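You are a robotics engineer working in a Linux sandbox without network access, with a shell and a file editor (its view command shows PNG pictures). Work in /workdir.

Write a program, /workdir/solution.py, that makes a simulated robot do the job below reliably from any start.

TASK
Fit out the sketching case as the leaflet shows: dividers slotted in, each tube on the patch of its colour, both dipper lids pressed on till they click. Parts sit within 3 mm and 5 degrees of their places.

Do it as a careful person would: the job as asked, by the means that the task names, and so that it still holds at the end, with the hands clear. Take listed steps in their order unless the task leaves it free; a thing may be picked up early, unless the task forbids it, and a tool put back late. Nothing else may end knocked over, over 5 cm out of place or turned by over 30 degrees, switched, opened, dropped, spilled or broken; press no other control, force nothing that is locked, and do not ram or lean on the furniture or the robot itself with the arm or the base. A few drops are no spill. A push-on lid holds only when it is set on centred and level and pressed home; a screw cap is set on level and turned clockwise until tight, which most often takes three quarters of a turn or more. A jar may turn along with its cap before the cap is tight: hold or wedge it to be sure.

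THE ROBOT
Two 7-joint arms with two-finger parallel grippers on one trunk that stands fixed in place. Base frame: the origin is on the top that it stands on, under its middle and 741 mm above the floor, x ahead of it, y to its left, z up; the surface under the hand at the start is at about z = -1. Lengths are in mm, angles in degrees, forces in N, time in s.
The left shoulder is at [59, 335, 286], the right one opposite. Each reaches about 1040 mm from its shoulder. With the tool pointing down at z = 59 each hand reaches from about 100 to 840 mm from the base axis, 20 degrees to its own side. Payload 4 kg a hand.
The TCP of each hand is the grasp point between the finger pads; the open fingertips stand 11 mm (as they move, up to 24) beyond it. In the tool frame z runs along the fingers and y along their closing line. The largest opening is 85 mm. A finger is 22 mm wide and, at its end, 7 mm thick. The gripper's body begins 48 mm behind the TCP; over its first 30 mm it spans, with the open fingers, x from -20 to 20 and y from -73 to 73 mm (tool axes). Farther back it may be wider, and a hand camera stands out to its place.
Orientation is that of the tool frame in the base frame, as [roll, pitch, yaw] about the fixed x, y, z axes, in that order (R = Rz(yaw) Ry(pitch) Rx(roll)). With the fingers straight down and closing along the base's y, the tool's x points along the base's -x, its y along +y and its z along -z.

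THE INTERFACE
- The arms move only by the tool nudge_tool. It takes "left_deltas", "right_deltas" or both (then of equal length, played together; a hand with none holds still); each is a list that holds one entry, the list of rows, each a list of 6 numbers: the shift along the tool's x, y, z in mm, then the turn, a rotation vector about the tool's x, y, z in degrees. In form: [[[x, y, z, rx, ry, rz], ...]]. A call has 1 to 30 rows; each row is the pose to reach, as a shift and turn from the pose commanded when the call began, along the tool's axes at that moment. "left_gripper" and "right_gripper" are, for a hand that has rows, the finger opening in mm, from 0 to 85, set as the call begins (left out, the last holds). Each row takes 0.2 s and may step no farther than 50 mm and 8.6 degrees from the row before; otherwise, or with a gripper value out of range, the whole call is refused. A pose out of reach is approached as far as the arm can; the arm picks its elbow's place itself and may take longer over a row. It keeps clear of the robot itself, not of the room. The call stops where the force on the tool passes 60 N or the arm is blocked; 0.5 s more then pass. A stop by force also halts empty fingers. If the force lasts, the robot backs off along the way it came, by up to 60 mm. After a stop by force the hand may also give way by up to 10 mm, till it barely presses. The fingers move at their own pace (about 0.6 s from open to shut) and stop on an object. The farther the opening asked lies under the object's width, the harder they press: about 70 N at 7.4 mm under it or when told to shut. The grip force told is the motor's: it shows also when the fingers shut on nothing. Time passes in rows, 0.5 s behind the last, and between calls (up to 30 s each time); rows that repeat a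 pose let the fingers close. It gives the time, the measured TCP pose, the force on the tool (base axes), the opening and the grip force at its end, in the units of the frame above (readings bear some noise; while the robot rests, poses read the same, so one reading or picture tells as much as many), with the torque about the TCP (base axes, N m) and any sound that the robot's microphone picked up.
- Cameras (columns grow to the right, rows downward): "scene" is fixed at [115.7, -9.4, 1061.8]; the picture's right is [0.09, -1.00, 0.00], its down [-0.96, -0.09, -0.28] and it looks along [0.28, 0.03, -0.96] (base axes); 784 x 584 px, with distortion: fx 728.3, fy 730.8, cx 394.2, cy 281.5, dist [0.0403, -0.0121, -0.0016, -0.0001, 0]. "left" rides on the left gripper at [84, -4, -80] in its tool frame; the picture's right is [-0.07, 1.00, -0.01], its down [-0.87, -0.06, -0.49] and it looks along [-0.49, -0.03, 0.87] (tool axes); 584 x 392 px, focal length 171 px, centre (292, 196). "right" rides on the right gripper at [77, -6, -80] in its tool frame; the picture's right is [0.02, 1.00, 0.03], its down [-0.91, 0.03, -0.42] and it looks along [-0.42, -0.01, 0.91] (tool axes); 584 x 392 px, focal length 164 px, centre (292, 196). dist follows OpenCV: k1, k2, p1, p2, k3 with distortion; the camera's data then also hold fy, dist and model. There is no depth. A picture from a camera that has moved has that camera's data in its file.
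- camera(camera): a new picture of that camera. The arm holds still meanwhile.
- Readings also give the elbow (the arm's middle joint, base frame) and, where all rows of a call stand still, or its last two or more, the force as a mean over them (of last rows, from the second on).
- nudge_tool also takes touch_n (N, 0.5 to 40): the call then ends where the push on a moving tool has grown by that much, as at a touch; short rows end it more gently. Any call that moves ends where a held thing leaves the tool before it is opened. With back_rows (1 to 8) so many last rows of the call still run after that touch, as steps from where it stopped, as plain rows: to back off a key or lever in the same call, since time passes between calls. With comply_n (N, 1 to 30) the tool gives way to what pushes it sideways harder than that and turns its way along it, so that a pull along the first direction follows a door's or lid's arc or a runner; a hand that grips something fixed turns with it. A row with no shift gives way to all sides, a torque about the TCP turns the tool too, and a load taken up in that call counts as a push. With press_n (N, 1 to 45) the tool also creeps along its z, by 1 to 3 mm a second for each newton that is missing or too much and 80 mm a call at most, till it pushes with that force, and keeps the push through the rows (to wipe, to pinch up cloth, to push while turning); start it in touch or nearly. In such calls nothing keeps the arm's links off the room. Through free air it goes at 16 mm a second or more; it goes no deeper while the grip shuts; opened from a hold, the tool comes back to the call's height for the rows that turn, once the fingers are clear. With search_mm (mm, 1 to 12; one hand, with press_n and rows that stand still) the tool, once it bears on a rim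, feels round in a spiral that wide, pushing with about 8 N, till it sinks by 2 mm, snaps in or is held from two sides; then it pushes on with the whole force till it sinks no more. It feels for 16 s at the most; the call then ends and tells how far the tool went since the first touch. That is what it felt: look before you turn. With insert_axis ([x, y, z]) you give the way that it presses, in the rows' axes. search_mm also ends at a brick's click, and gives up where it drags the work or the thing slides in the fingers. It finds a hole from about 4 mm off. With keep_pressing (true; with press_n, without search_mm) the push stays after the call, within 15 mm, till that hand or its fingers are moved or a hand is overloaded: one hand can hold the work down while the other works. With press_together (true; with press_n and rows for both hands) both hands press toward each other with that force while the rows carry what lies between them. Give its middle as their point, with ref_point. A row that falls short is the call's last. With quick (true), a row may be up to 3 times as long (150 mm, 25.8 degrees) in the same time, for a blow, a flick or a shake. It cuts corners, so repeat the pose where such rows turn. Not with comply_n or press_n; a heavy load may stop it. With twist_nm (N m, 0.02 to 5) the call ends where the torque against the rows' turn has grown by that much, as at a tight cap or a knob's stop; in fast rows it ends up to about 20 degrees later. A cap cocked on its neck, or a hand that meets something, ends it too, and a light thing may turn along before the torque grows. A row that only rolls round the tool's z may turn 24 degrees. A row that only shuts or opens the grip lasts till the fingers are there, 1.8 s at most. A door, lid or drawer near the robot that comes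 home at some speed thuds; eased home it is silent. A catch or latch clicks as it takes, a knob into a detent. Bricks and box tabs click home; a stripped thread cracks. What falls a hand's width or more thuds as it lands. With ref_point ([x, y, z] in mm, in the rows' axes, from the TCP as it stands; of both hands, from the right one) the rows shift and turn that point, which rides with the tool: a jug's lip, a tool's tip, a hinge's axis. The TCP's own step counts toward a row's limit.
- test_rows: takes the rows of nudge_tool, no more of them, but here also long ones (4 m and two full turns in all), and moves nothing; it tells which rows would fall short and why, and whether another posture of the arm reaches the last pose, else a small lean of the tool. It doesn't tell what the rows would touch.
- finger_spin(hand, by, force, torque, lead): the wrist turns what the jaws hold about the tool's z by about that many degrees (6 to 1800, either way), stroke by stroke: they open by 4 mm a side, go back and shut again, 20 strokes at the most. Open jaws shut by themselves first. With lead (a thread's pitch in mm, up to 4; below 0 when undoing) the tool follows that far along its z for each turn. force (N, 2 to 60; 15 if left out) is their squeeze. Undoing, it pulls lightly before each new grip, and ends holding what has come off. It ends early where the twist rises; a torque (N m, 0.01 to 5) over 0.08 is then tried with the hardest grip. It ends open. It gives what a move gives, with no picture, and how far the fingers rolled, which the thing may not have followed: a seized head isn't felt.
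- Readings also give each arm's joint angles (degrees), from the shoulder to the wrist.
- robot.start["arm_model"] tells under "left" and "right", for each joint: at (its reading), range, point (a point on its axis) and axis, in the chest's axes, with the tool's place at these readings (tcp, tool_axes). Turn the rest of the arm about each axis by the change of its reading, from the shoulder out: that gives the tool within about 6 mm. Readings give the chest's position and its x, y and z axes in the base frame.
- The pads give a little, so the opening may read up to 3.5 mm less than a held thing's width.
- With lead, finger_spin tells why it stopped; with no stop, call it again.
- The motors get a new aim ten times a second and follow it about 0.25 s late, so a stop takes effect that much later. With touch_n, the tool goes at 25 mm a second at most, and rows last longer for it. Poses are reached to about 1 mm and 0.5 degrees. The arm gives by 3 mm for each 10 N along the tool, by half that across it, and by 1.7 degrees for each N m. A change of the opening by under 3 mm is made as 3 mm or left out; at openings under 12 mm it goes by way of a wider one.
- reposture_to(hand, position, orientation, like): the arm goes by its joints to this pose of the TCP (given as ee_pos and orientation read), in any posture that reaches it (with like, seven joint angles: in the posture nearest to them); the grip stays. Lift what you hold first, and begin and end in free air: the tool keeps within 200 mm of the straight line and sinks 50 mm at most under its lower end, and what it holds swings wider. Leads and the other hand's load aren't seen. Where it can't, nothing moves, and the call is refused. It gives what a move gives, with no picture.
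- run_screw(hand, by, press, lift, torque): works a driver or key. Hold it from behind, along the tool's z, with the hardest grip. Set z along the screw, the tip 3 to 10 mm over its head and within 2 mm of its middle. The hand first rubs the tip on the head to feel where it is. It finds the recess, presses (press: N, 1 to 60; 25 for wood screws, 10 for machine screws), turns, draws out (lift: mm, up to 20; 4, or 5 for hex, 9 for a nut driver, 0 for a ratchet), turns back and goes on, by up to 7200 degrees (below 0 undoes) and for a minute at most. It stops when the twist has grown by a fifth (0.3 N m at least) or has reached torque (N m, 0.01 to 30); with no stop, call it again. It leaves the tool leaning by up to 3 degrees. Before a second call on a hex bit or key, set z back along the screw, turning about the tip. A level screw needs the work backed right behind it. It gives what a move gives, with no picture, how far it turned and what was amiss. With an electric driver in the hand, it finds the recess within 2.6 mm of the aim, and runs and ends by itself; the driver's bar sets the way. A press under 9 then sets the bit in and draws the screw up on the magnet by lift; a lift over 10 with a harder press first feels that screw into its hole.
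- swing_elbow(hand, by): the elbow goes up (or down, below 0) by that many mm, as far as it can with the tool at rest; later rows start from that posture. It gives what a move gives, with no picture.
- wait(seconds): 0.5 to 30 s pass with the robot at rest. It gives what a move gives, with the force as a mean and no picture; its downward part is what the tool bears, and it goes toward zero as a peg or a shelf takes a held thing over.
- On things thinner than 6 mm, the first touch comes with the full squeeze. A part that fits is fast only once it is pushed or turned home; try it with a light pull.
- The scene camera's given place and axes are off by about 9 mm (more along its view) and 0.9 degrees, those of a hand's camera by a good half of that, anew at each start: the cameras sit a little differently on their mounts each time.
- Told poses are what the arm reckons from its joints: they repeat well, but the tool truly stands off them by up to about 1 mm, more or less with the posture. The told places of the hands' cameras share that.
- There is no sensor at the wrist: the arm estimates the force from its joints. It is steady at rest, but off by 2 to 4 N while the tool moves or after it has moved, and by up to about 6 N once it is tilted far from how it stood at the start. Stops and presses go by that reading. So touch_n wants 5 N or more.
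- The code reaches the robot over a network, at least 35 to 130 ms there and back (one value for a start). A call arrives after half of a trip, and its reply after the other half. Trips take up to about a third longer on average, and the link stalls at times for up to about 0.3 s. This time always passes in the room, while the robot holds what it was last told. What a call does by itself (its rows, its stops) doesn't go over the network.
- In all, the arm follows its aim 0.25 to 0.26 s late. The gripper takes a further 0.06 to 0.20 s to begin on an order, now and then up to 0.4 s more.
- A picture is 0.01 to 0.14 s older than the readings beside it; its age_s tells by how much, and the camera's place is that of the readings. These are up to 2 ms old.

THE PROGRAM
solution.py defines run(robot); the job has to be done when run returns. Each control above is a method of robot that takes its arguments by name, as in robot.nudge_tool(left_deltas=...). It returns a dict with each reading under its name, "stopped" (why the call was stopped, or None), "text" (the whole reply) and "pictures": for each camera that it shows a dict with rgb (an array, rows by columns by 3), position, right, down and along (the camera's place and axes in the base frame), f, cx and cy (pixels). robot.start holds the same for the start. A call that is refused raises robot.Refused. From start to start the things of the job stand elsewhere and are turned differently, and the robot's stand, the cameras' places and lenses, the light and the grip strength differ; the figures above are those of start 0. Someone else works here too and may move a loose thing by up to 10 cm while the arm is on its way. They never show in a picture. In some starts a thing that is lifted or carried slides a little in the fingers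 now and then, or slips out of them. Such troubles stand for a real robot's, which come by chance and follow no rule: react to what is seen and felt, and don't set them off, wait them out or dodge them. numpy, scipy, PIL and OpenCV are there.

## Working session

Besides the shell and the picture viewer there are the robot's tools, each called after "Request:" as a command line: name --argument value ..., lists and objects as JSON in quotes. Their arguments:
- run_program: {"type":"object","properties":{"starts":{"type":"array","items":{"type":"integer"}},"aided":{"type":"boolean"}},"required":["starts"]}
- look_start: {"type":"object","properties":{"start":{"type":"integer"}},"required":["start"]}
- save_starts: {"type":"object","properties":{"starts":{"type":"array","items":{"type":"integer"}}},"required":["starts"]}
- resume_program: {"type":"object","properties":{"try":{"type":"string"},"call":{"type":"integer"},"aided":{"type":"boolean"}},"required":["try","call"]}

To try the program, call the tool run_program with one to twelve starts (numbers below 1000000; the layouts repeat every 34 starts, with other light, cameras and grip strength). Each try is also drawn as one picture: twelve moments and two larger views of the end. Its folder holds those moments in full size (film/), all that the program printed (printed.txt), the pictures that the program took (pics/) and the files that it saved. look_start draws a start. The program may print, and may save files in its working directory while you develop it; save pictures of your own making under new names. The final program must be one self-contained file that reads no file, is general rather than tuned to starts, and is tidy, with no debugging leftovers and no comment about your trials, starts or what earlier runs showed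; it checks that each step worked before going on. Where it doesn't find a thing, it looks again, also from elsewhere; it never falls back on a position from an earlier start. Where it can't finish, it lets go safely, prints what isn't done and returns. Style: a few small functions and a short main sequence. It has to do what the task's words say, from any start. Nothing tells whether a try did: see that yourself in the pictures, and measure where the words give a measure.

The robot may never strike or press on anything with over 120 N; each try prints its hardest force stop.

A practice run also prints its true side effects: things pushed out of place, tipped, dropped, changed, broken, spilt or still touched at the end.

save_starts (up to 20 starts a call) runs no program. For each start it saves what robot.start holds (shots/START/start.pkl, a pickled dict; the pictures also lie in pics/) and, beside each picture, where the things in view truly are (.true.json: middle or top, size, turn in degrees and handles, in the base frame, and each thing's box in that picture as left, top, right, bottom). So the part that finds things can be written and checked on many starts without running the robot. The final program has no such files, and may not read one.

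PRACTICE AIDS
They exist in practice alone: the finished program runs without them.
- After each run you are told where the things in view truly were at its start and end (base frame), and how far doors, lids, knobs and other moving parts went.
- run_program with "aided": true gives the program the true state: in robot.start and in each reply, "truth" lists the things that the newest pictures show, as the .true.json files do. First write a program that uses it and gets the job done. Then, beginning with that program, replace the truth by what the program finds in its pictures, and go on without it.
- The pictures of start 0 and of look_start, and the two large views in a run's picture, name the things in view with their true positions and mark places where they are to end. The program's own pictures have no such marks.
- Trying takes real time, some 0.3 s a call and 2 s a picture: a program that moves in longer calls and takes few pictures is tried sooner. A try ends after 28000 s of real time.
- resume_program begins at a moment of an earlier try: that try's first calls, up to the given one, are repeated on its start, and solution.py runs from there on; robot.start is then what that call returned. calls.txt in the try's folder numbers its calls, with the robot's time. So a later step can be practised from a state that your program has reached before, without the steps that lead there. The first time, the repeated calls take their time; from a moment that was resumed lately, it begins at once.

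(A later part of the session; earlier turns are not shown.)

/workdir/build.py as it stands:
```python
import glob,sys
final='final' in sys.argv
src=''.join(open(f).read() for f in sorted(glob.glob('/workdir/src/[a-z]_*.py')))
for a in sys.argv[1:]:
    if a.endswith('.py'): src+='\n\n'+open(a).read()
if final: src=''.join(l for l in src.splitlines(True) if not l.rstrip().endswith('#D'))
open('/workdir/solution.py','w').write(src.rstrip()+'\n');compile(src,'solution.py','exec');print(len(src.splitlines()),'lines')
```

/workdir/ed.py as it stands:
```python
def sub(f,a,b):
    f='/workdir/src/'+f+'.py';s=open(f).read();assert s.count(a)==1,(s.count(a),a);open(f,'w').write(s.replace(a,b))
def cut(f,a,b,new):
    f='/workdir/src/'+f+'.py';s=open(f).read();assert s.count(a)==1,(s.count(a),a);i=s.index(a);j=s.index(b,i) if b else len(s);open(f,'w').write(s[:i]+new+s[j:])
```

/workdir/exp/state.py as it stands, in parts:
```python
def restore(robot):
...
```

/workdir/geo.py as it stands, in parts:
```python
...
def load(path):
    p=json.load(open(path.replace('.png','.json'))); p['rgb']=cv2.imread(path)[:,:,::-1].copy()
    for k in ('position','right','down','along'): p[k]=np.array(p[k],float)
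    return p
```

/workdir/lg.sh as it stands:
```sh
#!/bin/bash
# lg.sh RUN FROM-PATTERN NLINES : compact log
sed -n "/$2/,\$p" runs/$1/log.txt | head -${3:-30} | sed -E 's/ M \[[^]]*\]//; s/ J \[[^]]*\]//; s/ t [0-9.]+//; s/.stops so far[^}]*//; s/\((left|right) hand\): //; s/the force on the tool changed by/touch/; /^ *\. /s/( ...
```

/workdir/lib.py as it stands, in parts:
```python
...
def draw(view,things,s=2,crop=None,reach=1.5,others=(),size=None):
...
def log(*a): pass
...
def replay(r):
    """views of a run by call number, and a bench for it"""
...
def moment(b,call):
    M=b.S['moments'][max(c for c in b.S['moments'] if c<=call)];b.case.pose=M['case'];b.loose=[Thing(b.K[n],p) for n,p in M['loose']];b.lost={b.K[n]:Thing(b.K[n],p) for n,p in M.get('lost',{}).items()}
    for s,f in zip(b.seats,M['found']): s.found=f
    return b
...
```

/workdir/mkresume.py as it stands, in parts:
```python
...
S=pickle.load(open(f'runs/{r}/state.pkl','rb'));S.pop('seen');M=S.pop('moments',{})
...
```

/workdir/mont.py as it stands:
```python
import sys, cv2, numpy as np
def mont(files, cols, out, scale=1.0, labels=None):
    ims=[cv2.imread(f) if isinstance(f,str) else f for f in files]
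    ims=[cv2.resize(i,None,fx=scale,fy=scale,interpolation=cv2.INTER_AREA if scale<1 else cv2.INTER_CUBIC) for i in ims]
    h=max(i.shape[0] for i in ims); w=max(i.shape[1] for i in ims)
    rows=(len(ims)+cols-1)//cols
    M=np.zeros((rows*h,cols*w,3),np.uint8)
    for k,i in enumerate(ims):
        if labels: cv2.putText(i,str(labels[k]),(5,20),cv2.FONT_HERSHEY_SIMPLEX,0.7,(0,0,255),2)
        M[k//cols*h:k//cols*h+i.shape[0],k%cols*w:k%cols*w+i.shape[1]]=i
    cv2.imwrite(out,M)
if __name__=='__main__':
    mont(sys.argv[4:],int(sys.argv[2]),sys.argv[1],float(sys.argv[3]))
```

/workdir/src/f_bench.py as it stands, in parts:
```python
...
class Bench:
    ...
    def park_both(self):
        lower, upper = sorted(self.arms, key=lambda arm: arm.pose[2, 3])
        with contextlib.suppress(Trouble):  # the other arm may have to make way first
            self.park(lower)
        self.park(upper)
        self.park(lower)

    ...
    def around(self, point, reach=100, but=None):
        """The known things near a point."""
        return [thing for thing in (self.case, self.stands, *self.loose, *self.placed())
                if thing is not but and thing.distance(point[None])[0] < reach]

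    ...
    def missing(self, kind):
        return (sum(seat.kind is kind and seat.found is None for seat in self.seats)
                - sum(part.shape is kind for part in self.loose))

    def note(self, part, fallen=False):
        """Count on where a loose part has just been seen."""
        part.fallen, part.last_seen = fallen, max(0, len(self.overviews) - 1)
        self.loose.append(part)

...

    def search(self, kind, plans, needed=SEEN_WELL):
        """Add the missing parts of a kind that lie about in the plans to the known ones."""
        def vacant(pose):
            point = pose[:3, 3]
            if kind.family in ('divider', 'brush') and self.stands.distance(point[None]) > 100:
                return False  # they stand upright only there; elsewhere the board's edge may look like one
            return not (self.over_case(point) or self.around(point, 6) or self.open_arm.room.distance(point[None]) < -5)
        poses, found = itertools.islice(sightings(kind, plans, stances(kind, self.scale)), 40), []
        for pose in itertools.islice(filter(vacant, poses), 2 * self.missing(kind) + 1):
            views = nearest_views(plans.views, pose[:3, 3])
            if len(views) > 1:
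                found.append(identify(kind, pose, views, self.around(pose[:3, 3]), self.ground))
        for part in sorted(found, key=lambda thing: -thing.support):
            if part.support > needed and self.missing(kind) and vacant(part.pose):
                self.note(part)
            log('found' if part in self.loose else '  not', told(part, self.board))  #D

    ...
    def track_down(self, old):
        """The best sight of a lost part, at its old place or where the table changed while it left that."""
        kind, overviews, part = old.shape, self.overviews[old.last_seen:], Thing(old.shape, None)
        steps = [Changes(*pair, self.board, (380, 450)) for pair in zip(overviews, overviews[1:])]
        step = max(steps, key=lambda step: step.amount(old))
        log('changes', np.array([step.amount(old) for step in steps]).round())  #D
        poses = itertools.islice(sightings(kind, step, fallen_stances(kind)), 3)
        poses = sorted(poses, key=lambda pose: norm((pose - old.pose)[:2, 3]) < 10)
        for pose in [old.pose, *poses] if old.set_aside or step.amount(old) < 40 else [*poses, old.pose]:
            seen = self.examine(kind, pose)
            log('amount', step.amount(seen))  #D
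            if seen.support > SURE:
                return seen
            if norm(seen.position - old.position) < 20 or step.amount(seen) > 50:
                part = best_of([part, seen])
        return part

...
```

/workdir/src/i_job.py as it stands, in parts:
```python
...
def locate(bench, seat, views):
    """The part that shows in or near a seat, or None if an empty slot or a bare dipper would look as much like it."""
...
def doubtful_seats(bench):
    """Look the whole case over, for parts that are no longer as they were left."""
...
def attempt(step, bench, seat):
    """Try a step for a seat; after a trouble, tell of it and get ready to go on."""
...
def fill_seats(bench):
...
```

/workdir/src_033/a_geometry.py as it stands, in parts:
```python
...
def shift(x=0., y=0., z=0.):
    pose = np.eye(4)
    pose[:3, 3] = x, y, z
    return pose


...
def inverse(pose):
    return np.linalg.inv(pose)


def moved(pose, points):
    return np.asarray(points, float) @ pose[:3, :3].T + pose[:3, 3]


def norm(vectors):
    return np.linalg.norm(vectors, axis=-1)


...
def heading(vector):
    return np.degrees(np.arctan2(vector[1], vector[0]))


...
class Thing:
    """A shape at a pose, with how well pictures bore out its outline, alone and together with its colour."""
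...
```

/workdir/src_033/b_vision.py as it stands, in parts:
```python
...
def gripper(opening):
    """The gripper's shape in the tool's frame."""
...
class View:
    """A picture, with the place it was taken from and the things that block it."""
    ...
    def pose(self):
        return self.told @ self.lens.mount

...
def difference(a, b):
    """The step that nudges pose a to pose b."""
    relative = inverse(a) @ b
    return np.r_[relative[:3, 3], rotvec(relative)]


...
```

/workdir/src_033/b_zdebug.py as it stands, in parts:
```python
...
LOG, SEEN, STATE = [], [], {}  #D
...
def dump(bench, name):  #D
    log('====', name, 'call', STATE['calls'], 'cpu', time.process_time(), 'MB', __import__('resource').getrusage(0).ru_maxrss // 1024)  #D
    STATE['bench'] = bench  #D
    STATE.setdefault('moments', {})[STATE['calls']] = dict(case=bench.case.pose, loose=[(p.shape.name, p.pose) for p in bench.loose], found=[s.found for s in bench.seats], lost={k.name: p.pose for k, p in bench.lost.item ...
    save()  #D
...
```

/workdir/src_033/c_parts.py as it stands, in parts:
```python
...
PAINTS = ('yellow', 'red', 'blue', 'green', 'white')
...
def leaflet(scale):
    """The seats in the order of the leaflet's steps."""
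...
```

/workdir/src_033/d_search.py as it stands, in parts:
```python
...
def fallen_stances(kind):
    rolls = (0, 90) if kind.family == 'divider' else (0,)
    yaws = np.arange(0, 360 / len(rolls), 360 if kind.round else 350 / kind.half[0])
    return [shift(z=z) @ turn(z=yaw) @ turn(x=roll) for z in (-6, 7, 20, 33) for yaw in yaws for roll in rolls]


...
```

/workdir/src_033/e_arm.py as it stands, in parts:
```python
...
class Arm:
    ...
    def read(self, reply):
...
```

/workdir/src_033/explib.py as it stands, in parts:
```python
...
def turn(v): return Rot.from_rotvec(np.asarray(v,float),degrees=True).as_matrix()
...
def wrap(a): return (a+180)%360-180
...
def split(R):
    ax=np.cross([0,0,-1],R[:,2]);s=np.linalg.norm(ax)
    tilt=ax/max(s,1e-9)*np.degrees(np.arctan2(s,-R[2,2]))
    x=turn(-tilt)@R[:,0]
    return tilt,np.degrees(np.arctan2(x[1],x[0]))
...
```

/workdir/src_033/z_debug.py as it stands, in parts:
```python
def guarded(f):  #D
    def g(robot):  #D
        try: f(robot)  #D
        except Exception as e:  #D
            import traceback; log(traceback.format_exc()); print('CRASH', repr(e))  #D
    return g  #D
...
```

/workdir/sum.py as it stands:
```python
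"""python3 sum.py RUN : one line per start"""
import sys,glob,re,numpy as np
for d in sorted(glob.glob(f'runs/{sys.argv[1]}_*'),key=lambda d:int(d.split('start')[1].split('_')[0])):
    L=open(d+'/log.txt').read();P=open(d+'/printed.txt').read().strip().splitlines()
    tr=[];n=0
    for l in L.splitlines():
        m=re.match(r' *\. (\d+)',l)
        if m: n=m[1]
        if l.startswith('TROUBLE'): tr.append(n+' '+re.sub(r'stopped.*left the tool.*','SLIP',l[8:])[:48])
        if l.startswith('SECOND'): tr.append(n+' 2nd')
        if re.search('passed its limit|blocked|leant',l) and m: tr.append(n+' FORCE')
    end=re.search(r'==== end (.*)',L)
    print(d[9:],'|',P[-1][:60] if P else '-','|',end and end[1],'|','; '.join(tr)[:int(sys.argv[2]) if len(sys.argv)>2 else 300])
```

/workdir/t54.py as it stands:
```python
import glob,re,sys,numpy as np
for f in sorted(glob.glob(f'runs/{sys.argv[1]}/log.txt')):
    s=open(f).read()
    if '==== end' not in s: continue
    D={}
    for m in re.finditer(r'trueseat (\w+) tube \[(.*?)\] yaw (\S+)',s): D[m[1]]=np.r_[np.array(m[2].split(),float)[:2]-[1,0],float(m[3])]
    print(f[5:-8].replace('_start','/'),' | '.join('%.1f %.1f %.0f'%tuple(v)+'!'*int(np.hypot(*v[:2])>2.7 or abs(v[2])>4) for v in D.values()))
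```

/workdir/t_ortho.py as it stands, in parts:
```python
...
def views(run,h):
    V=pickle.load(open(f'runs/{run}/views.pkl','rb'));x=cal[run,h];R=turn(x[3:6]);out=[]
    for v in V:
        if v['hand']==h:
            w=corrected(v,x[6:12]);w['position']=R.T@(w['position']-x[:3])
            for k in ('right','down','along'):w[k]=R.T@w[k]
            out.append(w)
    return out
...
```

```bash
cd /workdir && cat mkresume.py; grep -n "lost" src/*.py | cut -c1-200; sed -n '/^def fit_among/,/^def [a-z_]*(/p' src/d_search.py; sed -n '/^class Thing/,/^def [a-z_]*(/p' src/[ab]_*.py | head -20
```

```text
"""python3 mkresume.py RUN [CALL] -> exp/state.py with restore(robot)"""
import sys,pickle,base64,glob
r=sys.argv[1];n=int(r.split('start')[1].split('_')[0])
S=pickle.load(open(f'runs/{r}/state.pkl','rb'));S.pop('seen');M=S.pop('moments',{})
if len(sys.argv)>2: k=max(c for c in M if c<=int(sys.argv[2]));S.update(M[k]);print('state of call',k)
if 'model' not in S:
    st=pickle.load(open(f'shots/{n}/start.pkl','rb'));S['model']=st['arm_model'];S['chest']=st['chest position']
open('exp/state.py','w').write('''
def restore(robot):
    import base64
    S=pickle.loads(base64.b64decode(%r))
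    robot.start['arm_model']=S['model'];robot.start['chest position']=S['chest']
    b=Bench.__new__(Bench);b.arms=l,r=Arm(robot,'left'),Arm(robot,'right');l.partner,r.partner=r,l
    b.scale=sc=S['scale'];b.set_board(S['board']);b.case=Thing(Shape(empty_case(),sc),S['case']);b.ground=Thing(Shape(GROUND,sc),b.board);b.seats=leaflet(sc)
    b.K=K={x.kind.name:x.kind for x in b.seats};b.loose=[Thing(K[n],p) for n,p in S.get('loose',())]
    for x,f in zip(b.seats,S.get('found',())): x.found=f
    b.rack_arm,b.open_arm=(l,r) if b.board[0,0]>0 else (r,l);b.lost={K[n]:Thing(K[n],p) for n,p in S.get('lost',{}).items()};b.failed_grasps=[];b.overviews=[]
    for a in b.arms: a.lens.mount,a.lens.balance=S['lens'][a.name]
    STATE['calls']=0
    return b
'''%base64.b64encode(pickle.dumps(S)).decode())
src/b_zdebug.py:28:    STATE.setdefault('moments', {})[STATE['calls']] = dict(case=bench.case.pose, loose=[(p.shape.name, p.pose) for p in bench.loose], found=[s.found for s in bench.seats], lost={k.n
src/f_bench.py:45:        self.seats, self.loose, self.lost, self.failed_grasps, self.overviews = [], [], {}, [], []
src/f_bench.py:144:        self.lost[part.shape] = part
src/f_bench.py:185:        """The best sight of a lost part, at its old place or where the table changed while it left that."""
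src/f_bench.py:203:        part = self.track_down(self.lost[kind]) if kind in self.lost else Thing(kind, None)
def fit_among(kind, pose, views, reaches, others, leeway=(8, 8, 6, 12, 12, 10)):
    """A fit that loses its support as far as the part would reach into other things, or be one of them."""
    part = fit(kind, pose, views, kind.fixable * leeway, reaches, others)
    points = np.r_[moved(part.pose, kind.points), [part.position]]
    part.support *= ramp(min([thing.distance(points).min() for thing in others], default=0), -7, -2)
    part.support *= not any(thing.shape is kind and thing.distance(part.position[None]) < 1 for thing in others)
    return part


def identify(kind, pose, views, others, ground=None):
class Thing:
    """A shape at a pose, with how well pictures bore out its outline, alone and together with its colour."""

    def __init__(self, shape, pose):
        self.shape, self.pose, self.outlined, self.support = shape, pose, 0., 0.
        self.fallen, self.set_aside, self.last_seen = False, False, 0

    @property
    def position(self):
        return self.pose[:3, 3]

    def distance(self, points):
        return self.shape.distances(moved(inverse(self.pose), points)).min(1)

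    def free_share(self, starts, ends, margin):
        back = inverse(self.pose)
        return self.shape.free_share(moved(back, starts), moved(back, ends), margin)

    def hides(self, eye, points, margin=-.05):
        return self.free_share(eye, points, margin) < 1
```

```bash
cd /workdir && cat > e4.py <<'E'
from ed import *
sub('f_bench', "        self.seats, self.loose, self.lost, self.failed_grasps, self.overviews = [], [], {}, [], []\n",
"        self.seats, self.loose, self.failed_grasps, self.overviews = [], [], [], []\n        self.lost = collections.defaultdict(list)\n")
cut('f_bench', '    def note(', '    def search(', '''    def last_lost(self, kind):
        """The last firm sight of the latest part of a kind to have gone missing, or None."""
        return next(reversed(self.lost[kind][:self.missing(kind)]), None)

    def note(self, part, fallen=False):
        """Count on where a loose part has just been seen."""
        part.fallen, part.last_seen = fallen, max(0, len(self.overviews) - 1)
        part.before = self.last_lost(part.shape) if fallen else None
        self.loose.append(part)

    def lose(self, part, sight=None):
        """Count no more on where a loose part lay."""
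        self.lost[part.shape][max(0, self.missing(part.shape)):] = [sight or part]
        self.loose.remove(part)

    def doubt(self, part):
        """Have a part looked for anew; if it seemed to have fallen there, as before."""
        self.lose(part, part.before)

''')
sub('f_bench', "        part = self.track_down(self.lost[kind]) if kind in self.lost else Thing(kind, None)\n",
"        old = self.last_lost(kind)\n        part = self.track_down(old) if old else Thing(kind, None)\n")
sub('f_bench', "fallen_stances(kind)), 3)", "fallen_stances(kind)), 8 if kind.round else 5)")
import glob
f=[f for f in glob.glob('/workdir/src/[ab]_*.py') if 'class Thing' in open(f).read()][0].split('/')[-1][:-3]
sub(f, "self.fallen, self.set_aside, self.last_seen = False, False, 0", "self.fallen, self.set_aside, self.last_seen, self.before = False, False, 0, None")
sub('b_zdebug', "lost={k.name: p.pose for k, p in bench.lost.items()}", "lost={k.name: p[-1].pose for k, p in bench.lost.items() if p}")
E
python3 e4.py; sed -i "s/b.lost={K\[n\]:Thing(K\[n\],p) for n,p in S.get('lost',{}).items()}/b.lost=collections.defaultdict(list,{K[n]:[Thing(K[n],p)] for n,p in S.get('lost',{}).items()})/" mkresume.py;  sed -i "s/b.lost={b.K\[n\]:Thing(b.K\[n\],p) for n,p in M.get('lost',{}).items()}/b.lost=collections.defaultdict(list,{b.K[n]:[Thing(b.K[n],p)] for n,p in M.get('lost',{}).items()})/" lib.py; grep -c defaultdict mkresume.py lib.py; ls -lt exp | head; cat mkdrops.py; for f in $(ls -t exp/*.py | grep -v state | head -2); do echo "## $f"; cut -c1-200 $f | head -30; done
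```

```text
mkresume.py:1
lib.py:1
total 32
-rw-r--r-- 1 agent agent 10748 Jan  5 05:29 state.py
-rw-r--r-- 1 agent agent  1402 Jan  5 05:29 one.py
-rw-r--r-- 1 agent agent   874 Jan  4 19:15 drops_at.py
-rw-r--r-- 1 agent agent   740 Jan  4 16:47 drops.py
-rw-r--r-- 1 agent agent   374 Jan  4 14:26 lid.py
-rw-r--r-- 1 agent agent  1284 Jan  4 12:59 probe.py
"""python3 mkdrops.py starts... : builds solution.py with drops injected at these starts"""
import sys,pickle,os
keys=[list(map(float,pickle.load(open(f'shots/{n}/start.pkl','rb'))['left_ee_pos'])) for n in sys.argv[1:]]
s=open('exp/drops.py').read().replace("    rng=STATE","    if not any(norm(np.subtract(arm.robot.start['left_ee_pos'],k))<1 for k in %r): return\n    rng=STATE"%keys)
open('exp/drops_at.py','w').write(s);os.system('python3 build.py exp/drops_at.py')
## exp/one.py
def hook(b,arm,goal,lean,e):
    lid=goal@arm.held.pose;rim=moved(lid,[0,0,-arm.held.shape.half[2]]);ax=goal[:3,1];low=unit(np.cross(ax,UP));neck=6.6*b.scale
    P=[shift(*(o*low+(neck+h)*UP))@about(rim,t*ax)@goal for o,h,t in ((e,5,lean),(e,1,lean),(-e,-.7,lean),(-e,-2.5,0))]
    arm.move(P[0]);arm.feel(*P[1:],speed=6);f=arm.force[2]
    arm.feel(goal,speed=10,touch_n=6);return f
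def run(robot):
    b=restore(robot);dump(b,'x');b.overview()
    seat=next_seat(b);arm=pick(b,seat);target=carry(b,arm,seat);home=aim(b,arm,target);arm.move(shift(z=15)@home)
    hook(b,arm,home,10,1.2);log('EXP first',difference(home,arm.pose)[:3],arm.force)
    for lean,e,r in ((0,0,.6),(0,0,1.2),(10,1.2,1.2),(10,1.2,2),(10,2,2),(7,1.5,2),(10,2,3)):
        out=[]
        for d in ((1,0),(-1,0),(0,1),(0,-1),(.7,.7),(-.7,-.7)):
            here=shift(*(arm.pose-home)[:2,3])@home;arm.move(shift(z=15)@here,speed=15)
            goal=here@shift(*r*np.array(d));arm.move(shift(z=13)@goal)
            f=hook(b,arm,goal,lean,e) if lean else arm.feel(goal,touch_n=6) or 0
            s=arm.pose[2,3]-goal[2,3];out.append('%.1f(%.0f)'%(s,f))
            if s>4: arm.move(shift(z=13)@here);hook(b,arm,here,10,1.5);out.append('re%.1f'%(arm.pose[2,3]-goal[2,3]))
        log('EXP',lean,e,r,*out,arm.clicked)
        if arm.clicked: break
    arm.move(shift(z=30)@arm.pose);as_gripped(arm,arm.picture())
run=guarded(run)
## exp/drops_at.py
DROP=dict(divider=.3,tube=.3,dipper=.5,lid=.5,soap=.4,tape=.4,sponge=.4,brush=.5)
def sabotage(bench, arm, stops):
    if not any(norm(np.subtract(arm.robot.start['left_ee_pos'],k))<1 for k in [[390.9, 242.7, 329.7], [425.2, 338.8, 265.3]]): return
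    rng=STATE.setdefault('rng',np.random.default_rng(int(bench.scale*1e6)))
    if rng.random()>DROP[arm.held.shape.family]: return
    path=[arm.pose,*stops];L=np.array([norm((a-b)[:3,3]) for a,b in zip(path,stops)]);k=rng.choice(len(L),p=L/L.sum())
    for s in stops[:k]: arm.visit(s)
    q=arm.posture(stops[k])
    if q is None: return
    q=arm.joints+rng.uniform(.1,1)*(q-arm.joints);P=above(bench,arm.chain(q)[0],arm.held,52)
    if not arm.visit(P): return
    log('SABOTAGE',arm.held.shape.name,moved(inverse(bench.board),P[:3,3]))
    arm.grip(arm.held.width+5);arm.grip(0)
    raise Trouble('dropped on purpose')
```

```bash
cd /workdir && python3 mkresume.py 034_start161 493 && cat > mkover.py <<'E'
"""python3 mkover.py RUN n1 n2 -> exp/over.py: resumes the job with that overview known"""
import sys,pickle,glob,json,base64
d='runs/'+sys.argv[1];S=pickle.load(open(d+'/state.pkl','rb'));out=[]
for n in map(int,sys.argv[2:]):
    i,e=next((i,e) for i,e in enumerate(S['seen']) if e['n']==n);f=sorted(glob.glob(d+'/pics/*.png'),key=lambda f:int(f.split('/')[-1].split('_')[0]))[3+i][:-4]
    out.append((json.load(open(f+'.json')),open(f+'.png','rb').read(),e['w'],e['tool']))
open('exp/over.py','w').write('''
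def run(robot):
    import base64
    b=restore(robot);views=[]
    for arm,(p,png,w,tool) in zip(b.arms,pickle.loads(base64.b64decode(%r))):
        p['rgb']=cv2.imdecode(np.frombuffer(png,np.uint8),1)[:,:,::-1];views.append(View(p,arm.lens,Thing(gripper(round(w)),tool)))
    b.overviews=[views];dump(b,'resumed');fill_seats(b);dump(b,'review')
    for seat in doubtful_seats(b): attempt(revisit,b,seat)
    b.park_both();print([s.kind.name for s in b.seats if s.found is None])
run=guarded(run)
'''%base64.b64encode(pickle.dumps(out)).decode())
E
python3 mkover.py 034_start161 476 477 && python3 build.py exp/state.py exp/over.py
```

```text
state of call 493
1993 lines
```

Request:
resume_program --try "034_start161" --call 493 --aided true

```text
start 161: the program ran to its end; ended at 1539 s after 424 calls; force stops 0; side effects: none; picture: runs/035_start161/film.png
truly, at the start (base frame, mm): long divider middle [505.0, 207.0, 29.0], turned -178.0 degrees; long divider middle [504.0, 244.0, 29.0], turned -178.0 degrees; short divider middle [502.0, 284.0, 29.0], turned -178.0 degrees; short divider middle [500.0, 323.0, 29.0], turned -178.0 degrees; short divider middle [499.0, 362.0, 29.0], turned 2.0 degrees; short divider middle [497.0, 402.0, 29.0], turned -178.0 degrees; yellow gouache tube middle [555.0, -270.0, 22.0], turned 131.0 degrees; red gouache tube middle [649.0, -281.0, 22.0], turned 22.0 degrees; blue gouache tube middle [266.0, -318.0, 12.0], turned 155.0 degrees; green gouache tube middle [462.0, -299.0, 22.0], turned -179.0 degrees; white gouache tube middle [412.0, -293.0, 22.0], turned -8.0 degrees; water dipper middle [259.0, 11.0, 14.0], turned -72.0 degrees; travel brush middle [349.0, 323.0, 24.0], turned 92.0 degrees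; water dipper middle [589.0, -152.0, 26.0], turned 41.0 degrees; travel brush middle [300.0, 321.0, 24.0], turned 92.0 degrees; round sponge middle [496.0, -164.0, 23.0]
truly, at the end (base frame, mm): long divider middle [484.0, 33.0, 27.0], turned 92.0 degrees; long divider middle [431.0, 30.0, 27.0], turned -88.0 degrees; short divider middle [511.0, -45.0, 27.0], turned 3.0 degrees; short divider middle [510.0, 8.0, 27.0], turned 2.0 degrees; short divider middle [508.0, 60.0, 27.0], turned 2.0 degrees; short divider middle [505.0, 113.0, 27.0], turned 3.0 degrees; yellow gouache tube middle [534.0, 140.0, 28.0], turned -90.0 degrees; red gouache tube middle [536.0, 88.0, 28.0], turned -87.0 degrees; blue gouache tube middle [538.0, 34.0, 28.0], turned -89.0 degrees; green gouache tube middle [541.0, -19.0, 28.0], turned -87.0 degrees; white gouache tube middle [543.0, -70.0, 28.0], turned -86.0 degrees; water dipper middle [456.0, 85.0, 32.0], turned -71.0 degrees; travel brush middle [412.0, 29.0, 35.0], turned -88.0 degrees; water dipper middle [453.0, 138.0, 32.0], turned 3.0 degrees; travel brush middle [390.0, 29.0, 35.0], turned -88.0 degrees; round sponge middle [458.0, 33.0, 29.0]
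[]
```

```bash
cd /workdir; python3 sum.py 035 260; ./lg.sh 035_start161 "==== resumed" 400 170 | grep -v "^ \. " | grep -v "^true\|^case\|^hold" | head -50; python3 t54.py '034_*' | tail -30 | cut -c1-200
```

```text
start161 | [] | None | 225 soap it is no longer there; 319 2nd
==== resumed call 0 cpu 1.61 MB 106
==== dipper call 0 cpu 1.62 MB 106
changes [69.]
examined [ 149.5 -250.5 33. ] [6, 8, 10, 12] dipper [ 142. -256.6 35.1] yaw -90.0 tilt [ 0.3 72.9] support 0.20 true [-180. 250. -15.] tilt 90
amount 116.8
examined [ 154. -229.5 7. ] [15, 17, 19, 21] dipper [ 146.3 -228.3 13.1] yaw -84.5 tilt [ 8.9 -89.1] support 0.01 true [-183. 222. 7.] tilt 90
amount 215.02
examined [ 98.5 -303. 33. ] [24, 26, 28, 30] dipper [ 100.7 -310.4 61.1] yaw -161.1 tilt [51.8 -0.3] support 0.15 true [-141. 306. -41.] tilt 90
amount 254.51
examined [-26. 1.5 20. ] [33, 35, 37, 39] dipper [-28.9 1. 19.2] yaw 57.9 tilt [-47.7 -76.1] support 0.57 true [1. 0. 1.] tilt 90
amount 182.34
plan right 60.25 47.34 tilt 7.31
seen dipper [-29.3 1.1 19.3] yaw 57.7 tilt [-47.9 -75.7] support 0.62 moved [-0.13 -0.14 0.37 0.23 0.27 14.84] [0.62 0.63] last 0.66 3
gripped dipper 0.16 34.3
HANDOVER 2 [-0.29 0.77 -0.33 0.74 0.02 19.77] 0.76
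gripped dipper 0.06 26.6
down dipper [0.01 0.75 4.06 0.03 0.23 0.22] short -0.19
SEAT dipper [ 0.82 0.76 0.74 0.13 -0. -0. ] support 0.85 empty 0.0
==== dipper call 83 cpu 61.66 MB 178
plan right 4.43 56.44 tilt 0.33
seen dipper [-225.7 -14.1 -1.5] yaw -0.0 tilt [-0.1 -0. ] support 0.54 moved [-0.52 -0.78 -0.1 0.09 0.21 0. ] [0.54 0.54] last 0.63 3
gripped dipper 0.06 26.9
down dipper [-0.39 0.83 4.86 -0.13 0.33 -0.26] short -0.05
SEAT dipper [ 0.41 0.34 0.83 -0.11 0.35 -0. ] support 0.65 empty 0.0
==== lid call 112 cpu 73.39 MB 178
plan right 0.44 58.32 tilt 0.37
seen lid [-182.5 -57.5 0.2] yaw 0.0 tilt [0.3 0.1] support 0.57 moved [-0.35 -1.74 -0.3 0.25 0.5 -0. ] [0.57 0.58] last 0.6 3
gripped lid -0.02 26.5
sway 9 [-0.31 0.37 -1.2 -0.04 -0.01 -0.16]
down lid [ 0.3 0.39 1.2 0.03 -0.01 0.16] short 1.2
SEAT lid [ 1.36 0.66 1.79 0.05 -0.15 -0. ] support 0.54 empty 0.28
SEAT lid [ 1.59 1.03 0.51 0.08 -0.23 -0. ] support 0.58 empty 0.25
SEAT lid [0.3 0.73 0.78 0.06 0.01 0. ] support 0.58 empty 0.25
==== lid call 171 cpu 85.67 MB 178
plan right 0.08 58.32 tilt 0.23
seen lid [-233. -152.5 -11. ] yaw -0.0 tilt [ 0.2 -0.2] support 0.66 moved [-0.71 -1.36 0.12 0.02 -0.16 -0. ] [0.66 0.7 ] last 0.78 3
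gripped lid -0.02 27.4
sway 9 [-0.18 -0.07 -1.97 0.13 -0.04 -0.06]
down lid [ 0.15 -0.12 1.97 -0.13 -0.04 0.05] short 1.97
SEAT lid [ 0.99 -0.03 1.83 0.03 -0.1 0. ] support 0.54 empty 0.26
SEAT lid [ 0.55 -0.01 0.75 0.36 -0.14 0. ] support 0.52 empty 0.25
==== soap call 215 cpu 102.08 MB 179
plan right 7.06 58.23 tilt 0.14
seen soap [ 157.9 -229.1 6.7] yaw 0.0 tilt [0.1 0.1] support 0.00 moved [ 3.06 -0.94 -0.14 0.02 -0.03 0. ] [0. 0.] last 0.01 3
TROUBLE soap it is no longer there
==== retry call 225 cpu 103.66 MB 179
changes [231. 12. 7. 8. 5. 8.]
examined [ 100. -286.5 7. ] [231, 233, 235, 237] soap [ 100.2 -284.7 6.7] yaw -104.2 tilt [ 69.8 -165.6] support 0.64 None
amount 228.55
plan right 7.12 58.23 tilt 0.23
034/108 -1.7 0.2 1 | -0.5 0.3 0 | -1.2 -0.9 2 | -0.2 1.2 -1 | -1.9 0.9 1
034/136 -0.8 -0.5 3 | 0.1 -0.7 1 | -1.1 0.8 2 | -1.1 -0.5 2 | -0.3 0.3 -0
034/143 0.9 -1.8 2 | 0.2 -0.9 -0 | 0.4 1.1 -1 | -1.1 -1.1 2 | -0.7 -0.2 -1
034/152 0.1 0.9 -0 | -0.9 0.6 -0 | -1.7 -0.7 2 | -1.0 2.1 1 | -0.6 -1.0 3
034/153 -0.2 -0.8 1 | 0.6 1.1 0 | 0.3 -0.9 0 | 1.1 1.1 0 | -0.1 1.1 -1
034/154 -0.0 0.2 2 | 0.6 2.0 -0 | -1.7 0.7 -2 | 1.0 -0.3 -2 | -1.3 -0.6 0
034/158 -1.2 -2.0 3 | -1.1 -1.5 2 | -0.9 -0.1 -1 | -0.8 1.4 -1 | -0.8 -1.1 2
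034/163 0.5 -0.4 2 | 0.4 1.1 -0 | 0.4 0.6 1 | 0.5 0.1 -0 | -0.5 -0.4 -2
034/165 -0.1 0.1 2 | 0.2 2.6 1 | -0.2 1.0 1 | 1.2 1.6 -0 | -1.0 -1.2 2
034/166 -0.8 -0.5 0 | -2.0 -0.9 -1 | -2.2 0.8 0 | -3.3 -0.5 0! | -2.4 -0.8 -1
034/169 0.1 -0.0 -0 | -0.8 3.8 -0! | -0.4 1.4 1 | -0.8 1.2 -0 | -0.0 1.8 2
```

```bash
cd /workdir && grep "green tube" runs/034_start169/log.txt | cut -c1-150; sed -n '/==== review/,$p' runs/034_start169/log.txt | grep "tube\|^case" | cut -c1-130; cat t54.py | head -20; cat t58.py | head -30
```

```text
found green tube [ -93.8 -320.8 3.8] yaw -101.5 tilt [-9.5 -1.9] support 0.37
 not green tube [ -87.2 -285.6 -3.4] yaw 81.2 tilt [-15.8 -4.1] support 0.15
 not green tube [ -7.3 -336.7 3.2] yaw 114.7 tilt [3.7 9.4] support 0.00
==== green tube call 289 cpu 112.74 MB 332
seen green tube [ -93.6 -321.5 3.2] yaw -102.1 tilt [-9.5 -2.2] support 0.54 moved [ 0.46 0.28 -0.68 0.28 0.09 -0.6 ] [0.54 0.54] last 0.76 3
gripped green tube 0.18 15.2
truehold green tube [-0.97 -0.1 -3.17] tilt 7 9.8
truehold green tube [-1.22 0.96 -3.3 ] tilt 13 20.33
truehold green tube [-1.88 1.81 -2.7 ] tilt 14 19.95
down green tube [ -0.8 0.83 8.69 -0.09 -10.91 1.26] short -0.17
SEAT green tube [-1.03 0.84 0.56 -0.46 -0.01 0.74] support 0.44 empty 0.0
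trueseat green tube [0.51 2.75 2.72] yaw 0.41 tilt 7
SEAT green tube [-1.81 1.37 0.65 -0.33 0.05 0.03] support 0.34 empty 0.0
trueseat green tube [0.19 3.8 2.9 ] yaw -0.06 tilt 7
case [ 0.36 -0.61 0.48 0. 0.02 -0.04] support 0.29
case elsewhere [ 0.37 -0.61 0.48 0. 0.02 -0.04] support 0.29
SEAT white tube [-1.27 -0.42 0.07 9.72 -0.43 -2.87] support 0.36 empty 0.0
trueseat white tube [ 1.13 -0.04 2.78] yaw -0.06 tilt 7
SEAT green tube [-1.81 1.37 0.65 -0.33 0.05 0.03] support 0.34 empty 0.0
trueseat green tube [0.19 3.8 2.9 ] yaw -0.06 tilt 7
SEAT blue tube [-1.42 1.06 0.6 7.08 -0.19 -1.23] support 0.36 empty 0.0
trueseat blue tube [0.6 1.45 2.85] yaw 0.94 tilt 7
SEAT red tube [-1.06 0.1 0.97 5.83 -0.08 -1.42] support 0.35 empty 0.0
trueseat red tube [0.23 1.2 2.9 ] yaw -0.06 tilt 7
SEAT yellow tube [0.35 0.56 0.79 6.44 0.14 0.78] support 0.33 empty 0.0
trueseat yellow tube [0.96 1.83 2.81] yaw 1.94 tilt 7
case [-1.61 -0.13 -0.03 -0. 0.01 -0.4 ] support 0.33
case elsewhere [-1.61 -0.08 -0.04 0. 0.01 -0.39] support 0.33
import glob,re,sys,numpy as np
for f in sorted(glob.glob(f'runs/{sys.argv[1]}/log.txt')):
    s=open(f).read()
    if '==== end' not in s: continue
    D={}
    for m in re.finditer(r'trueseat (\w+) tube \[(.*?)\] yaw (\S+)',s): D[m[1]]=np.r_[np.array(m[2].split(),float)[:2]-[1,0],float(m[3])]
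    print(f[5:-8].replace('_start','/'),' | '.join('%.1f %.1f %.0f'%tuple(v)+'!'*int(np.hypot(*v[:2])>2.7 or abs(v[2])>4) for v in D.values()))
import glob,re,sys,numpy as np
np.set_printoptions(suppress=True,precision=2,linewidth=200)
R={}
for f in sorted(glob.glob(f'runs/{sys.argv[1]}/log.txt')):
    s=open(f).read()
    for m in re.finditer(r'SEAT ([a-z ]+) \[(.*?)\] support (\S+).*\ntrueseat [a-z ]+ \[(.*?)\] yaw (\S+)',s):
        e=np.array(m[2].split(),float)[:3];t=np.array(m[4].split(),float)
        if abs(t).max()<5 and t[2]>-2.5: R.setdefault(m[1] if 'tube' not in m[1] else 'tube',[]).append(np.r_[t,e-t])
for k,v in R.items():
    v=np.array(v);print(k,len(v),'true',v[:,:3].mean(0),v[:,:3].std(0),'est-true',v[:,3:].mean(0),v[:,3:].std(0))
```

```bash
cd /workdir && sed -n 1,12p src/c_parts.py && cat > t79.py <<'E'
from lib import *
import re
E={}
for d in sorted(glob.glob('runs/029_*')+glob.glob('runs/03[034]_*')):
    s=open(d+'/log.txt').read()
    if '==== end' not in s: continue
    S=pickle.load(open(d+'/state.pkl','rb'));sc=S['scale']
    T=max((e['truth'] for e in S['seen'][-4:][::-1]),key=len)
    seats=leaflet(sc);C=S['case'];A=[];B=[]
    for st in seats[:6]:
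        t=min((t for t in T if 'divider' in t['name']),key=lambda t:norm(t['centre']-(C@st.pose)[:3,3]));p=moved(inverse(C),t['centre'])[:2];q=st.pose[:2,3]
        if norm(p-q)<6: A+=[[1,0,-q[1]],[0,1,q[0]]];B+=list(p-q)
    x=np.linalg.lstsq(np.r_[A,[[0,0,150]]],np.r_[B,0],rcond=None)[0];C2=C@shift(*x[:2])@turn(z=np.degrees(x[2]))
    F=S['moments'][max(S['moments'])]['found'];out=[]
    for st,f in list(zip(seats,F))[6:]:
        c=[t for t in T if all(w in t['name'] for w in st.kind.name.split()) and 'centre' in t]
        if not c: continue
        t=min(c,key=lambda t:norm(t['centre']-(C2@st.pose)[:3,3]));e=moved(inverse(C2),t['centre'])[:2]-st.pose[:2,3]
        if norm(e)<8: E.setdefault(st.kind.family,[]).append(np.r_[e,(f-st.pose)[:2,3],wrap(2*(t.get('yaw',0)-heading((C2@st.pose)[:,0])+90))/2]);out+=['%s %s est %s'%(st.kind.name,e.round(1),(f-st.pose)[:2,3].round(1))]*int(norm(e)>2.2)
    if out: print(d[5:],*out)
for k,v in E.items():
    v=np.array(v);print(k,len(v),'true',v[:,:2].mean(0),v[:,:2].std(0),'est',v[:,2:4].mean(0),v[:,2:4].std(0),'diff sd',(v[:,:2]-v[:,2:4]).std(0),'yaw',v[:,4].mean().round(1),v[:,4].std().round(1),abs(v[:,4]).max().round(1))
E
python3 t79.py
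```

```text
# ---------------------------------------------------------------- the kit, at a scale of 1
# The case's frame lies in the middle of its floor, x away from the handle, y toward the yellow patch.

PAINTS = ('yellow', 'red', 'blue', 'green', 'white')
COLUMNS = 52.56 * np.array([2, 1, 0, -1, -2])
SHORT_SLOTS = 52.56 * np.array([-1.5, -.5, .5, 1.5])
LONG_SLOTS, SHORT_NOTCHES, BRUSH_RESTS = (.93, -52.73), (-24.45, -78.08), (-71.43, -93.5)
TUBE_ROW, CELL_ROW, WALL_TOP, BOARD, TABLE = 55.64, -25.9, 28.57, -5.5, -17.3
STAND_SLOTS = np.r_[box([-74.6, 133.4], [172.3, 208.8], [0]), box([-25.6, 84.4], [249.3, 288.6, 328, 367.6], [0])]


def spans(half_length, gaps, half_gap):
029_start70 yellow tube [1.5 2.1] est [0.4 1.2]
029_start71 white tube [-1.8 -1.5] est [-1.4 -0.6]
029_start77 brush [-0.7  2.9] est [-0.8  0.9]
029_start78 white tube [ 2.2 -0.6] est [ 1.2 -0.3]
029_start88 yellow tube [ 1.7 -2. ] est [-0.6 -0.6]
030_start49 dipper [1. 2.] est [ 0.7 -0.1]
030_start55 yellow tube [2.5 0. ] est [ 1.3 -0.6]
030_start69 white tube [-0.2  2.6] est [-0.8  1.8] yellow tube [1.9 2.6] est [0.1 1.5]
030_start74 sponge [-2.2 -1.2] est [-1.9 -0.5]
030_start76 red tube [0.2 2.2] est [-0.3  2.2] yellow tube [1.7 1.7] est [0.5 0.5]
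030_start80 sponge [-2.3  1.1] est [-1.2  0.9]
030_start81 white tube [1.6 1.7] est [0.9 1. ]
030_start92 blue tube [ 1.  -2.2] est [ 0. -1.]
033_start276 green tube [ 0.5 -2.2] est [-0.8 -1.1] yellow tube [1.9 1.9] est [0.5 0.9]
033_start38 yellow tube [ 1.2 -2. ] est [ 0.3 -0.9]
033_start72 blue tube [-0.2  2.3] est [-0.3  0.9]
034_start154 green tube [1.3 2. ] est [0.1 0.8]
034_start165 green tube [0.4 2.2] est [-0.2  0.9]
034_start169 green tube [-0.2  2.3] est [-1.1  0.8]
tube 210 true [ 0.27 -0.07] [0.8 1.1] est [-0.35 -0.09] [0.62 0.77] diff sd [0.51 0.71] yaw 0.1 1.2 4.5
dipper 84 true [0.26 0.11] [0.74 0.74] est [0.17 0.02] [0.47 0.51] diff sd [0.71 0.81] yaw -8.7 54.0 87.8
sponge 42 true [-0.15 -0.02] [0.76 0.81] est [-0.2  -0.18] [0.62 0.65] diff sd [0.49 0.47] yaw 4.2 86.0 89.8
brush 84 true [-0.05 -0.02] [0.68 0.9 ] est [-0.16 -0.15] [0.36 0.73] diff sd [0.49 0.64] yaw 12.8 88.8 90.0
```

```bash
cd /workdir && cat > t80.py <<'E'
from lib import *
import re
R=[];meta=[]
for d in sorted(glob.glob('runs/029_*')+glob.glob('runs/03[034]_*')):
    s=open(d+'/log.txt').read()
    if '==== end' not in s: continue
    S=pickle.load(open(d+'/state.pkl','rb'));sc=S['scale']
    T=max((e['truth'] for e in S['seen'][-4:][::-1]),key=len)
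    seats=leaflet(sc);C=S['case'];A=[];B=[]
    for st in seats[:6]:
        t=min((t for t in T if 'divider' in t['name']),key=lambda t:norm(t['centre']-(C@st.pose)[:3,3]));p=moved(inverse(C),t['centre'])[:2];q=st.pose[:2,3]
        if norm(p-q)<6: A+=[[1,0,-q[1]],[0,1,q[0]]];B+=list(p-q)
    x=np.linalg.lstsq(np.r_[A,[[0,0,150]]],np.r_[B,0],rcond=None)[0];C2=C@shift(*x[:2])@turn(z=np.degrees(x[2]))
    F=S['moments'][max(S['moments'])]['found'];out=[]
    pics=[];last={}
    for l in s.split('==== review')[0].splitlines():
        m=re.match(r' \. (\d+) picture',l)
        if m: pics.append(int(m[1]))
        m=re.match(r'SEAT (\w+ tube)',l)
        if m: last[m[1]]=pics[-3:]
    rv=s.split('==== review')[1];rp=[int(n) for n in re.findall(r' \. (\d+) picture',rv.split('\ncase')[0])][2:]
    for st,f in list(zip(seats,F))[6:11]:
        c=[t for t in T if all(w in t['name'] for w in st.kind.name.split()) and 'centre' in t]
        m=re.findall(r'SEAT %s \[(.*?)\]'%st.kind.name,rv)
        if not c or len(m)!=1: continue
        t=c[0];e=moved(inverse(C2),t['centre'])[:2]-st.pose[:2,3];df=difference(st.pose,f)
        R.append(np.r_[e,wrap(2*(t['yaw']-heading((C2@st.pose)[:,0])+90))/2,(f-st.pose)[:3,3],df[3:],np.array(m[0].split(),float),st.pose[1,3]/100,1]);meta.append((d[5:],st.kind.name,last[st.kind.name],rp))
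R=np.array(R);pickle.dump((R,meta),open('tubes.pkl','wb'))
for k,n in ((0,'x'),(1,'y'),(2,'yaw')):
    for cols,nm in (([3,4,5,6,8,15,16],'ex ey ez roll yaw col 1'),([9,10,11,12,14,15,16],'review'),([3,4,6,8,9,10,12,14,15,16],'both')):
        c=np.linalg.lstsq(R[:,cols],R[:,k],rcond=None)[0];print(n,nm,c,'res %.2f'%(R[:,k]-R[:,cols]@c).std())
print(len(R),R.std(0))
for c in np.unique(R[:,15].round(0 if 0 else 1).round(1)): pass
for name in PAINTS:
    I=[i for i,m in enumerate(meta) if m[1].startswith(name)];print(name,R[I,:2].mean(0),R[I,:2].std(0),'true-est',(R[I,:2]-R[I,3:5]).mean(0),(R[I,:2]-R[I,3:5]).std(0))
E
python3 t80.py
```

```text
x ex ey ez roll yaw col 1 [ 0.99  0.01 -0.02 -0.01 -0.05  0.1   0.63] res 0.50
x review [ 0.91  0.03  0.02 -0.01 -0.07  0.11  0.58] res 0.47
x both [ 0.38 -0.1  -0.01  0.    0.6   0.11 -0.01 -0.07  0.12  0.62] res 0.46
y ex ey ez roll yaw col 1 [ 0.14  1.01 -0.06 -0.1   0.02 -0.03  0.14] res 0.55
y review [ 0.09  1.03  0.21 -0.09  0.08 -0.2   0.01] res 0.50
y both [ 0.09  0.44 -0.03  0.04  0.01  0.61 -0.06 -0.   -0.16  0.12] res 0.48
yaw ex ey ez roll yaw col 1 [-0.04 -0.11  0.24  0.19  0.91 -0.12 -0.05] res 0.61
yaw review [ 0.06 -0.06 -0.05  0.16  0.8   0.12  0.09] res 0.53
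yaw both [ 0.03  0.01  0.06  0.6   0.01 -0.14  0.12  0.3   0.12  0.04] res 0.45
210 [0.8  1.1  1.2  0.62 0.77 0.31 4.28 0.16 1.08 0.69 0.76 0.34 5.72 0.19 1.12 0.74 0.  ]
yellow [0.3  0.11] [0.86 1.27] true-est [ 0.61 -0.04] [0.55 0.8 ]
red [ 0.38 -0.08] [0.82 1.07] true-est [ 0.71 -0.04] [0.43 0.58]
blue [ 0.24 -0.02] [0.74 1.01] true-est [0.71 0.12] [0.61 0.72]
green [ 0.36 -0.15] [0.62 1.1 ] true-est [0.67 0.12] [0.42 0.76]
white [ 0.07 -0.23] [0.87 1.  ] true-est [ 0.4  -0.08] [0.46 0.61]
```

```bash
cd /workdir && sed -n '/^def tube/,/^SOLIDS/p' src/c_parts.py && cat > t81.py <<'E'
from lib import *
R,meta=pickle.load(open('tubes.pkl','rb'))
for lo,hi in ((-20,-6),(-6,-4),(-4,-2),(-2,0),(0,2),(2,4),(4,6),(6,20)):
    I=(R[:,6]>lo)&(R[:,6]<=hi);print(lo,hi,I.sum(),'dy %.2f %.2f'%((R[I,1]-R[I,4]).mean(),(R[I,1]-R[I,4]).std()),'dyaw %.2f %.2f'%((R[I,2]-R[I,8]).mean(),(R[I,2]-R[I,8]).std()),'review roll %.1f %.1f'%(R[I,12].mean(),R[I,12].std()))
STATE['truth']=[]
ims=[]
for i in (np.argsort(R[:,6])[[30,-30]].tolist()+[next(i for i,m in enumerate(meta) if m[0]=='034_start169' and m[1]=='green tube')]):
    r,name,p,rp=meta[i];b=moment(replay(r),p[-1]+1);seat=next(s for s in b.seats if s.kind.name==name);V=[b.V[n] for n in p]
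    part=locate(b,seat,V);print(r,name,difference(b.case.pose@seat.pose,part.pose),R[i,:3])
    oth=[t for t in b.around(part.position) if t.shape is not seat.kind]
    ims.append(np.hstack([draw(v,[part],3,65,others=oth) for v in V]))
cv2.imwrite('v/s.png',np.vstack(ims))
E
python3 t81.py
```

```text
def tube(paint):
    rings = (-46, 16.8, 1), (-39.3, 16.8, 1), (3.6, 13.3, 9.25), (16.7, 12.7, 11.2), (28.7, 12.1)
    body = [(colour, lying(a, (b[0] - .1, *b[1:]))) for colour, a, b in zip(('white', paint) * 2, rings, rings[1:])]
    if paint == 'white':
        body = [(paint, lying(*rings[:2])), (paint, lying(*rings[1:]))]
    return body[::-1] + [('steel', lying((28.7, 11.6), (33.1, 7.15))), ('black', lying((33.2, 7.35), (45.7, 7.35)))]


PATCHES = [(paint, box(TUBE_ROW + np.array([-46.33, 46.33]), [y - 18.98, y + 18.98], [-.04, 0]))
           for paint, y in zip(PAINTS, COLUMNS)]
GROUND = [(None, box([-195.5, 168.5], [-385, 385], [TABLE, BOARD])), ('birch', box([-900, 900], [-450, 450], [-60, TABLE]))]
SOLIDS = {
-20 -6 6 dy 0.59 0.56 dyaw -0.75 0.34 review roll -5.5 3.2
-6 -4 32 dy 0.47 0.40 dyaw -0.79 0.41 review roll -4.6 2.0
-4 -2 40 dy 0.51 0.48 dyaw -0.78 0.38 review roll -4.0 2.2
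-2 0 28 dy 0.50 0.64 dyaw -0.70 0.71 review roll -2.4 4.4
0 2 13 dy -0.38 0.59 dyaw 0.59 0.93 review roll 4.5 6.4
2 4 27 dy -0.62 0.52 dyaw 1.32 0.38 review roll 6.6 3.0
4 6 43 dy -0.52 0.41 dyaw 1.22 0.41 review roll 5.4 2.4
6 20 21 dy -0.23 0.54 dyaw 0.99 0.53 review roll 5.4 2.2
030_start55 yellow tube [ 1.28 -0.58  0.06 -4.55  0.05  0.35] [ 2.47  0.04 -0.58]
034_start165 yellow tube [-0.3  -0.56  0.45  5.45  0.11  0.88] [-0.44 -1.53  1.75]
034_start169 green tube [-1.03  0.84  0.56 -0.46 -0.01  0.74] [-0.17  2.3  -0.06]
```

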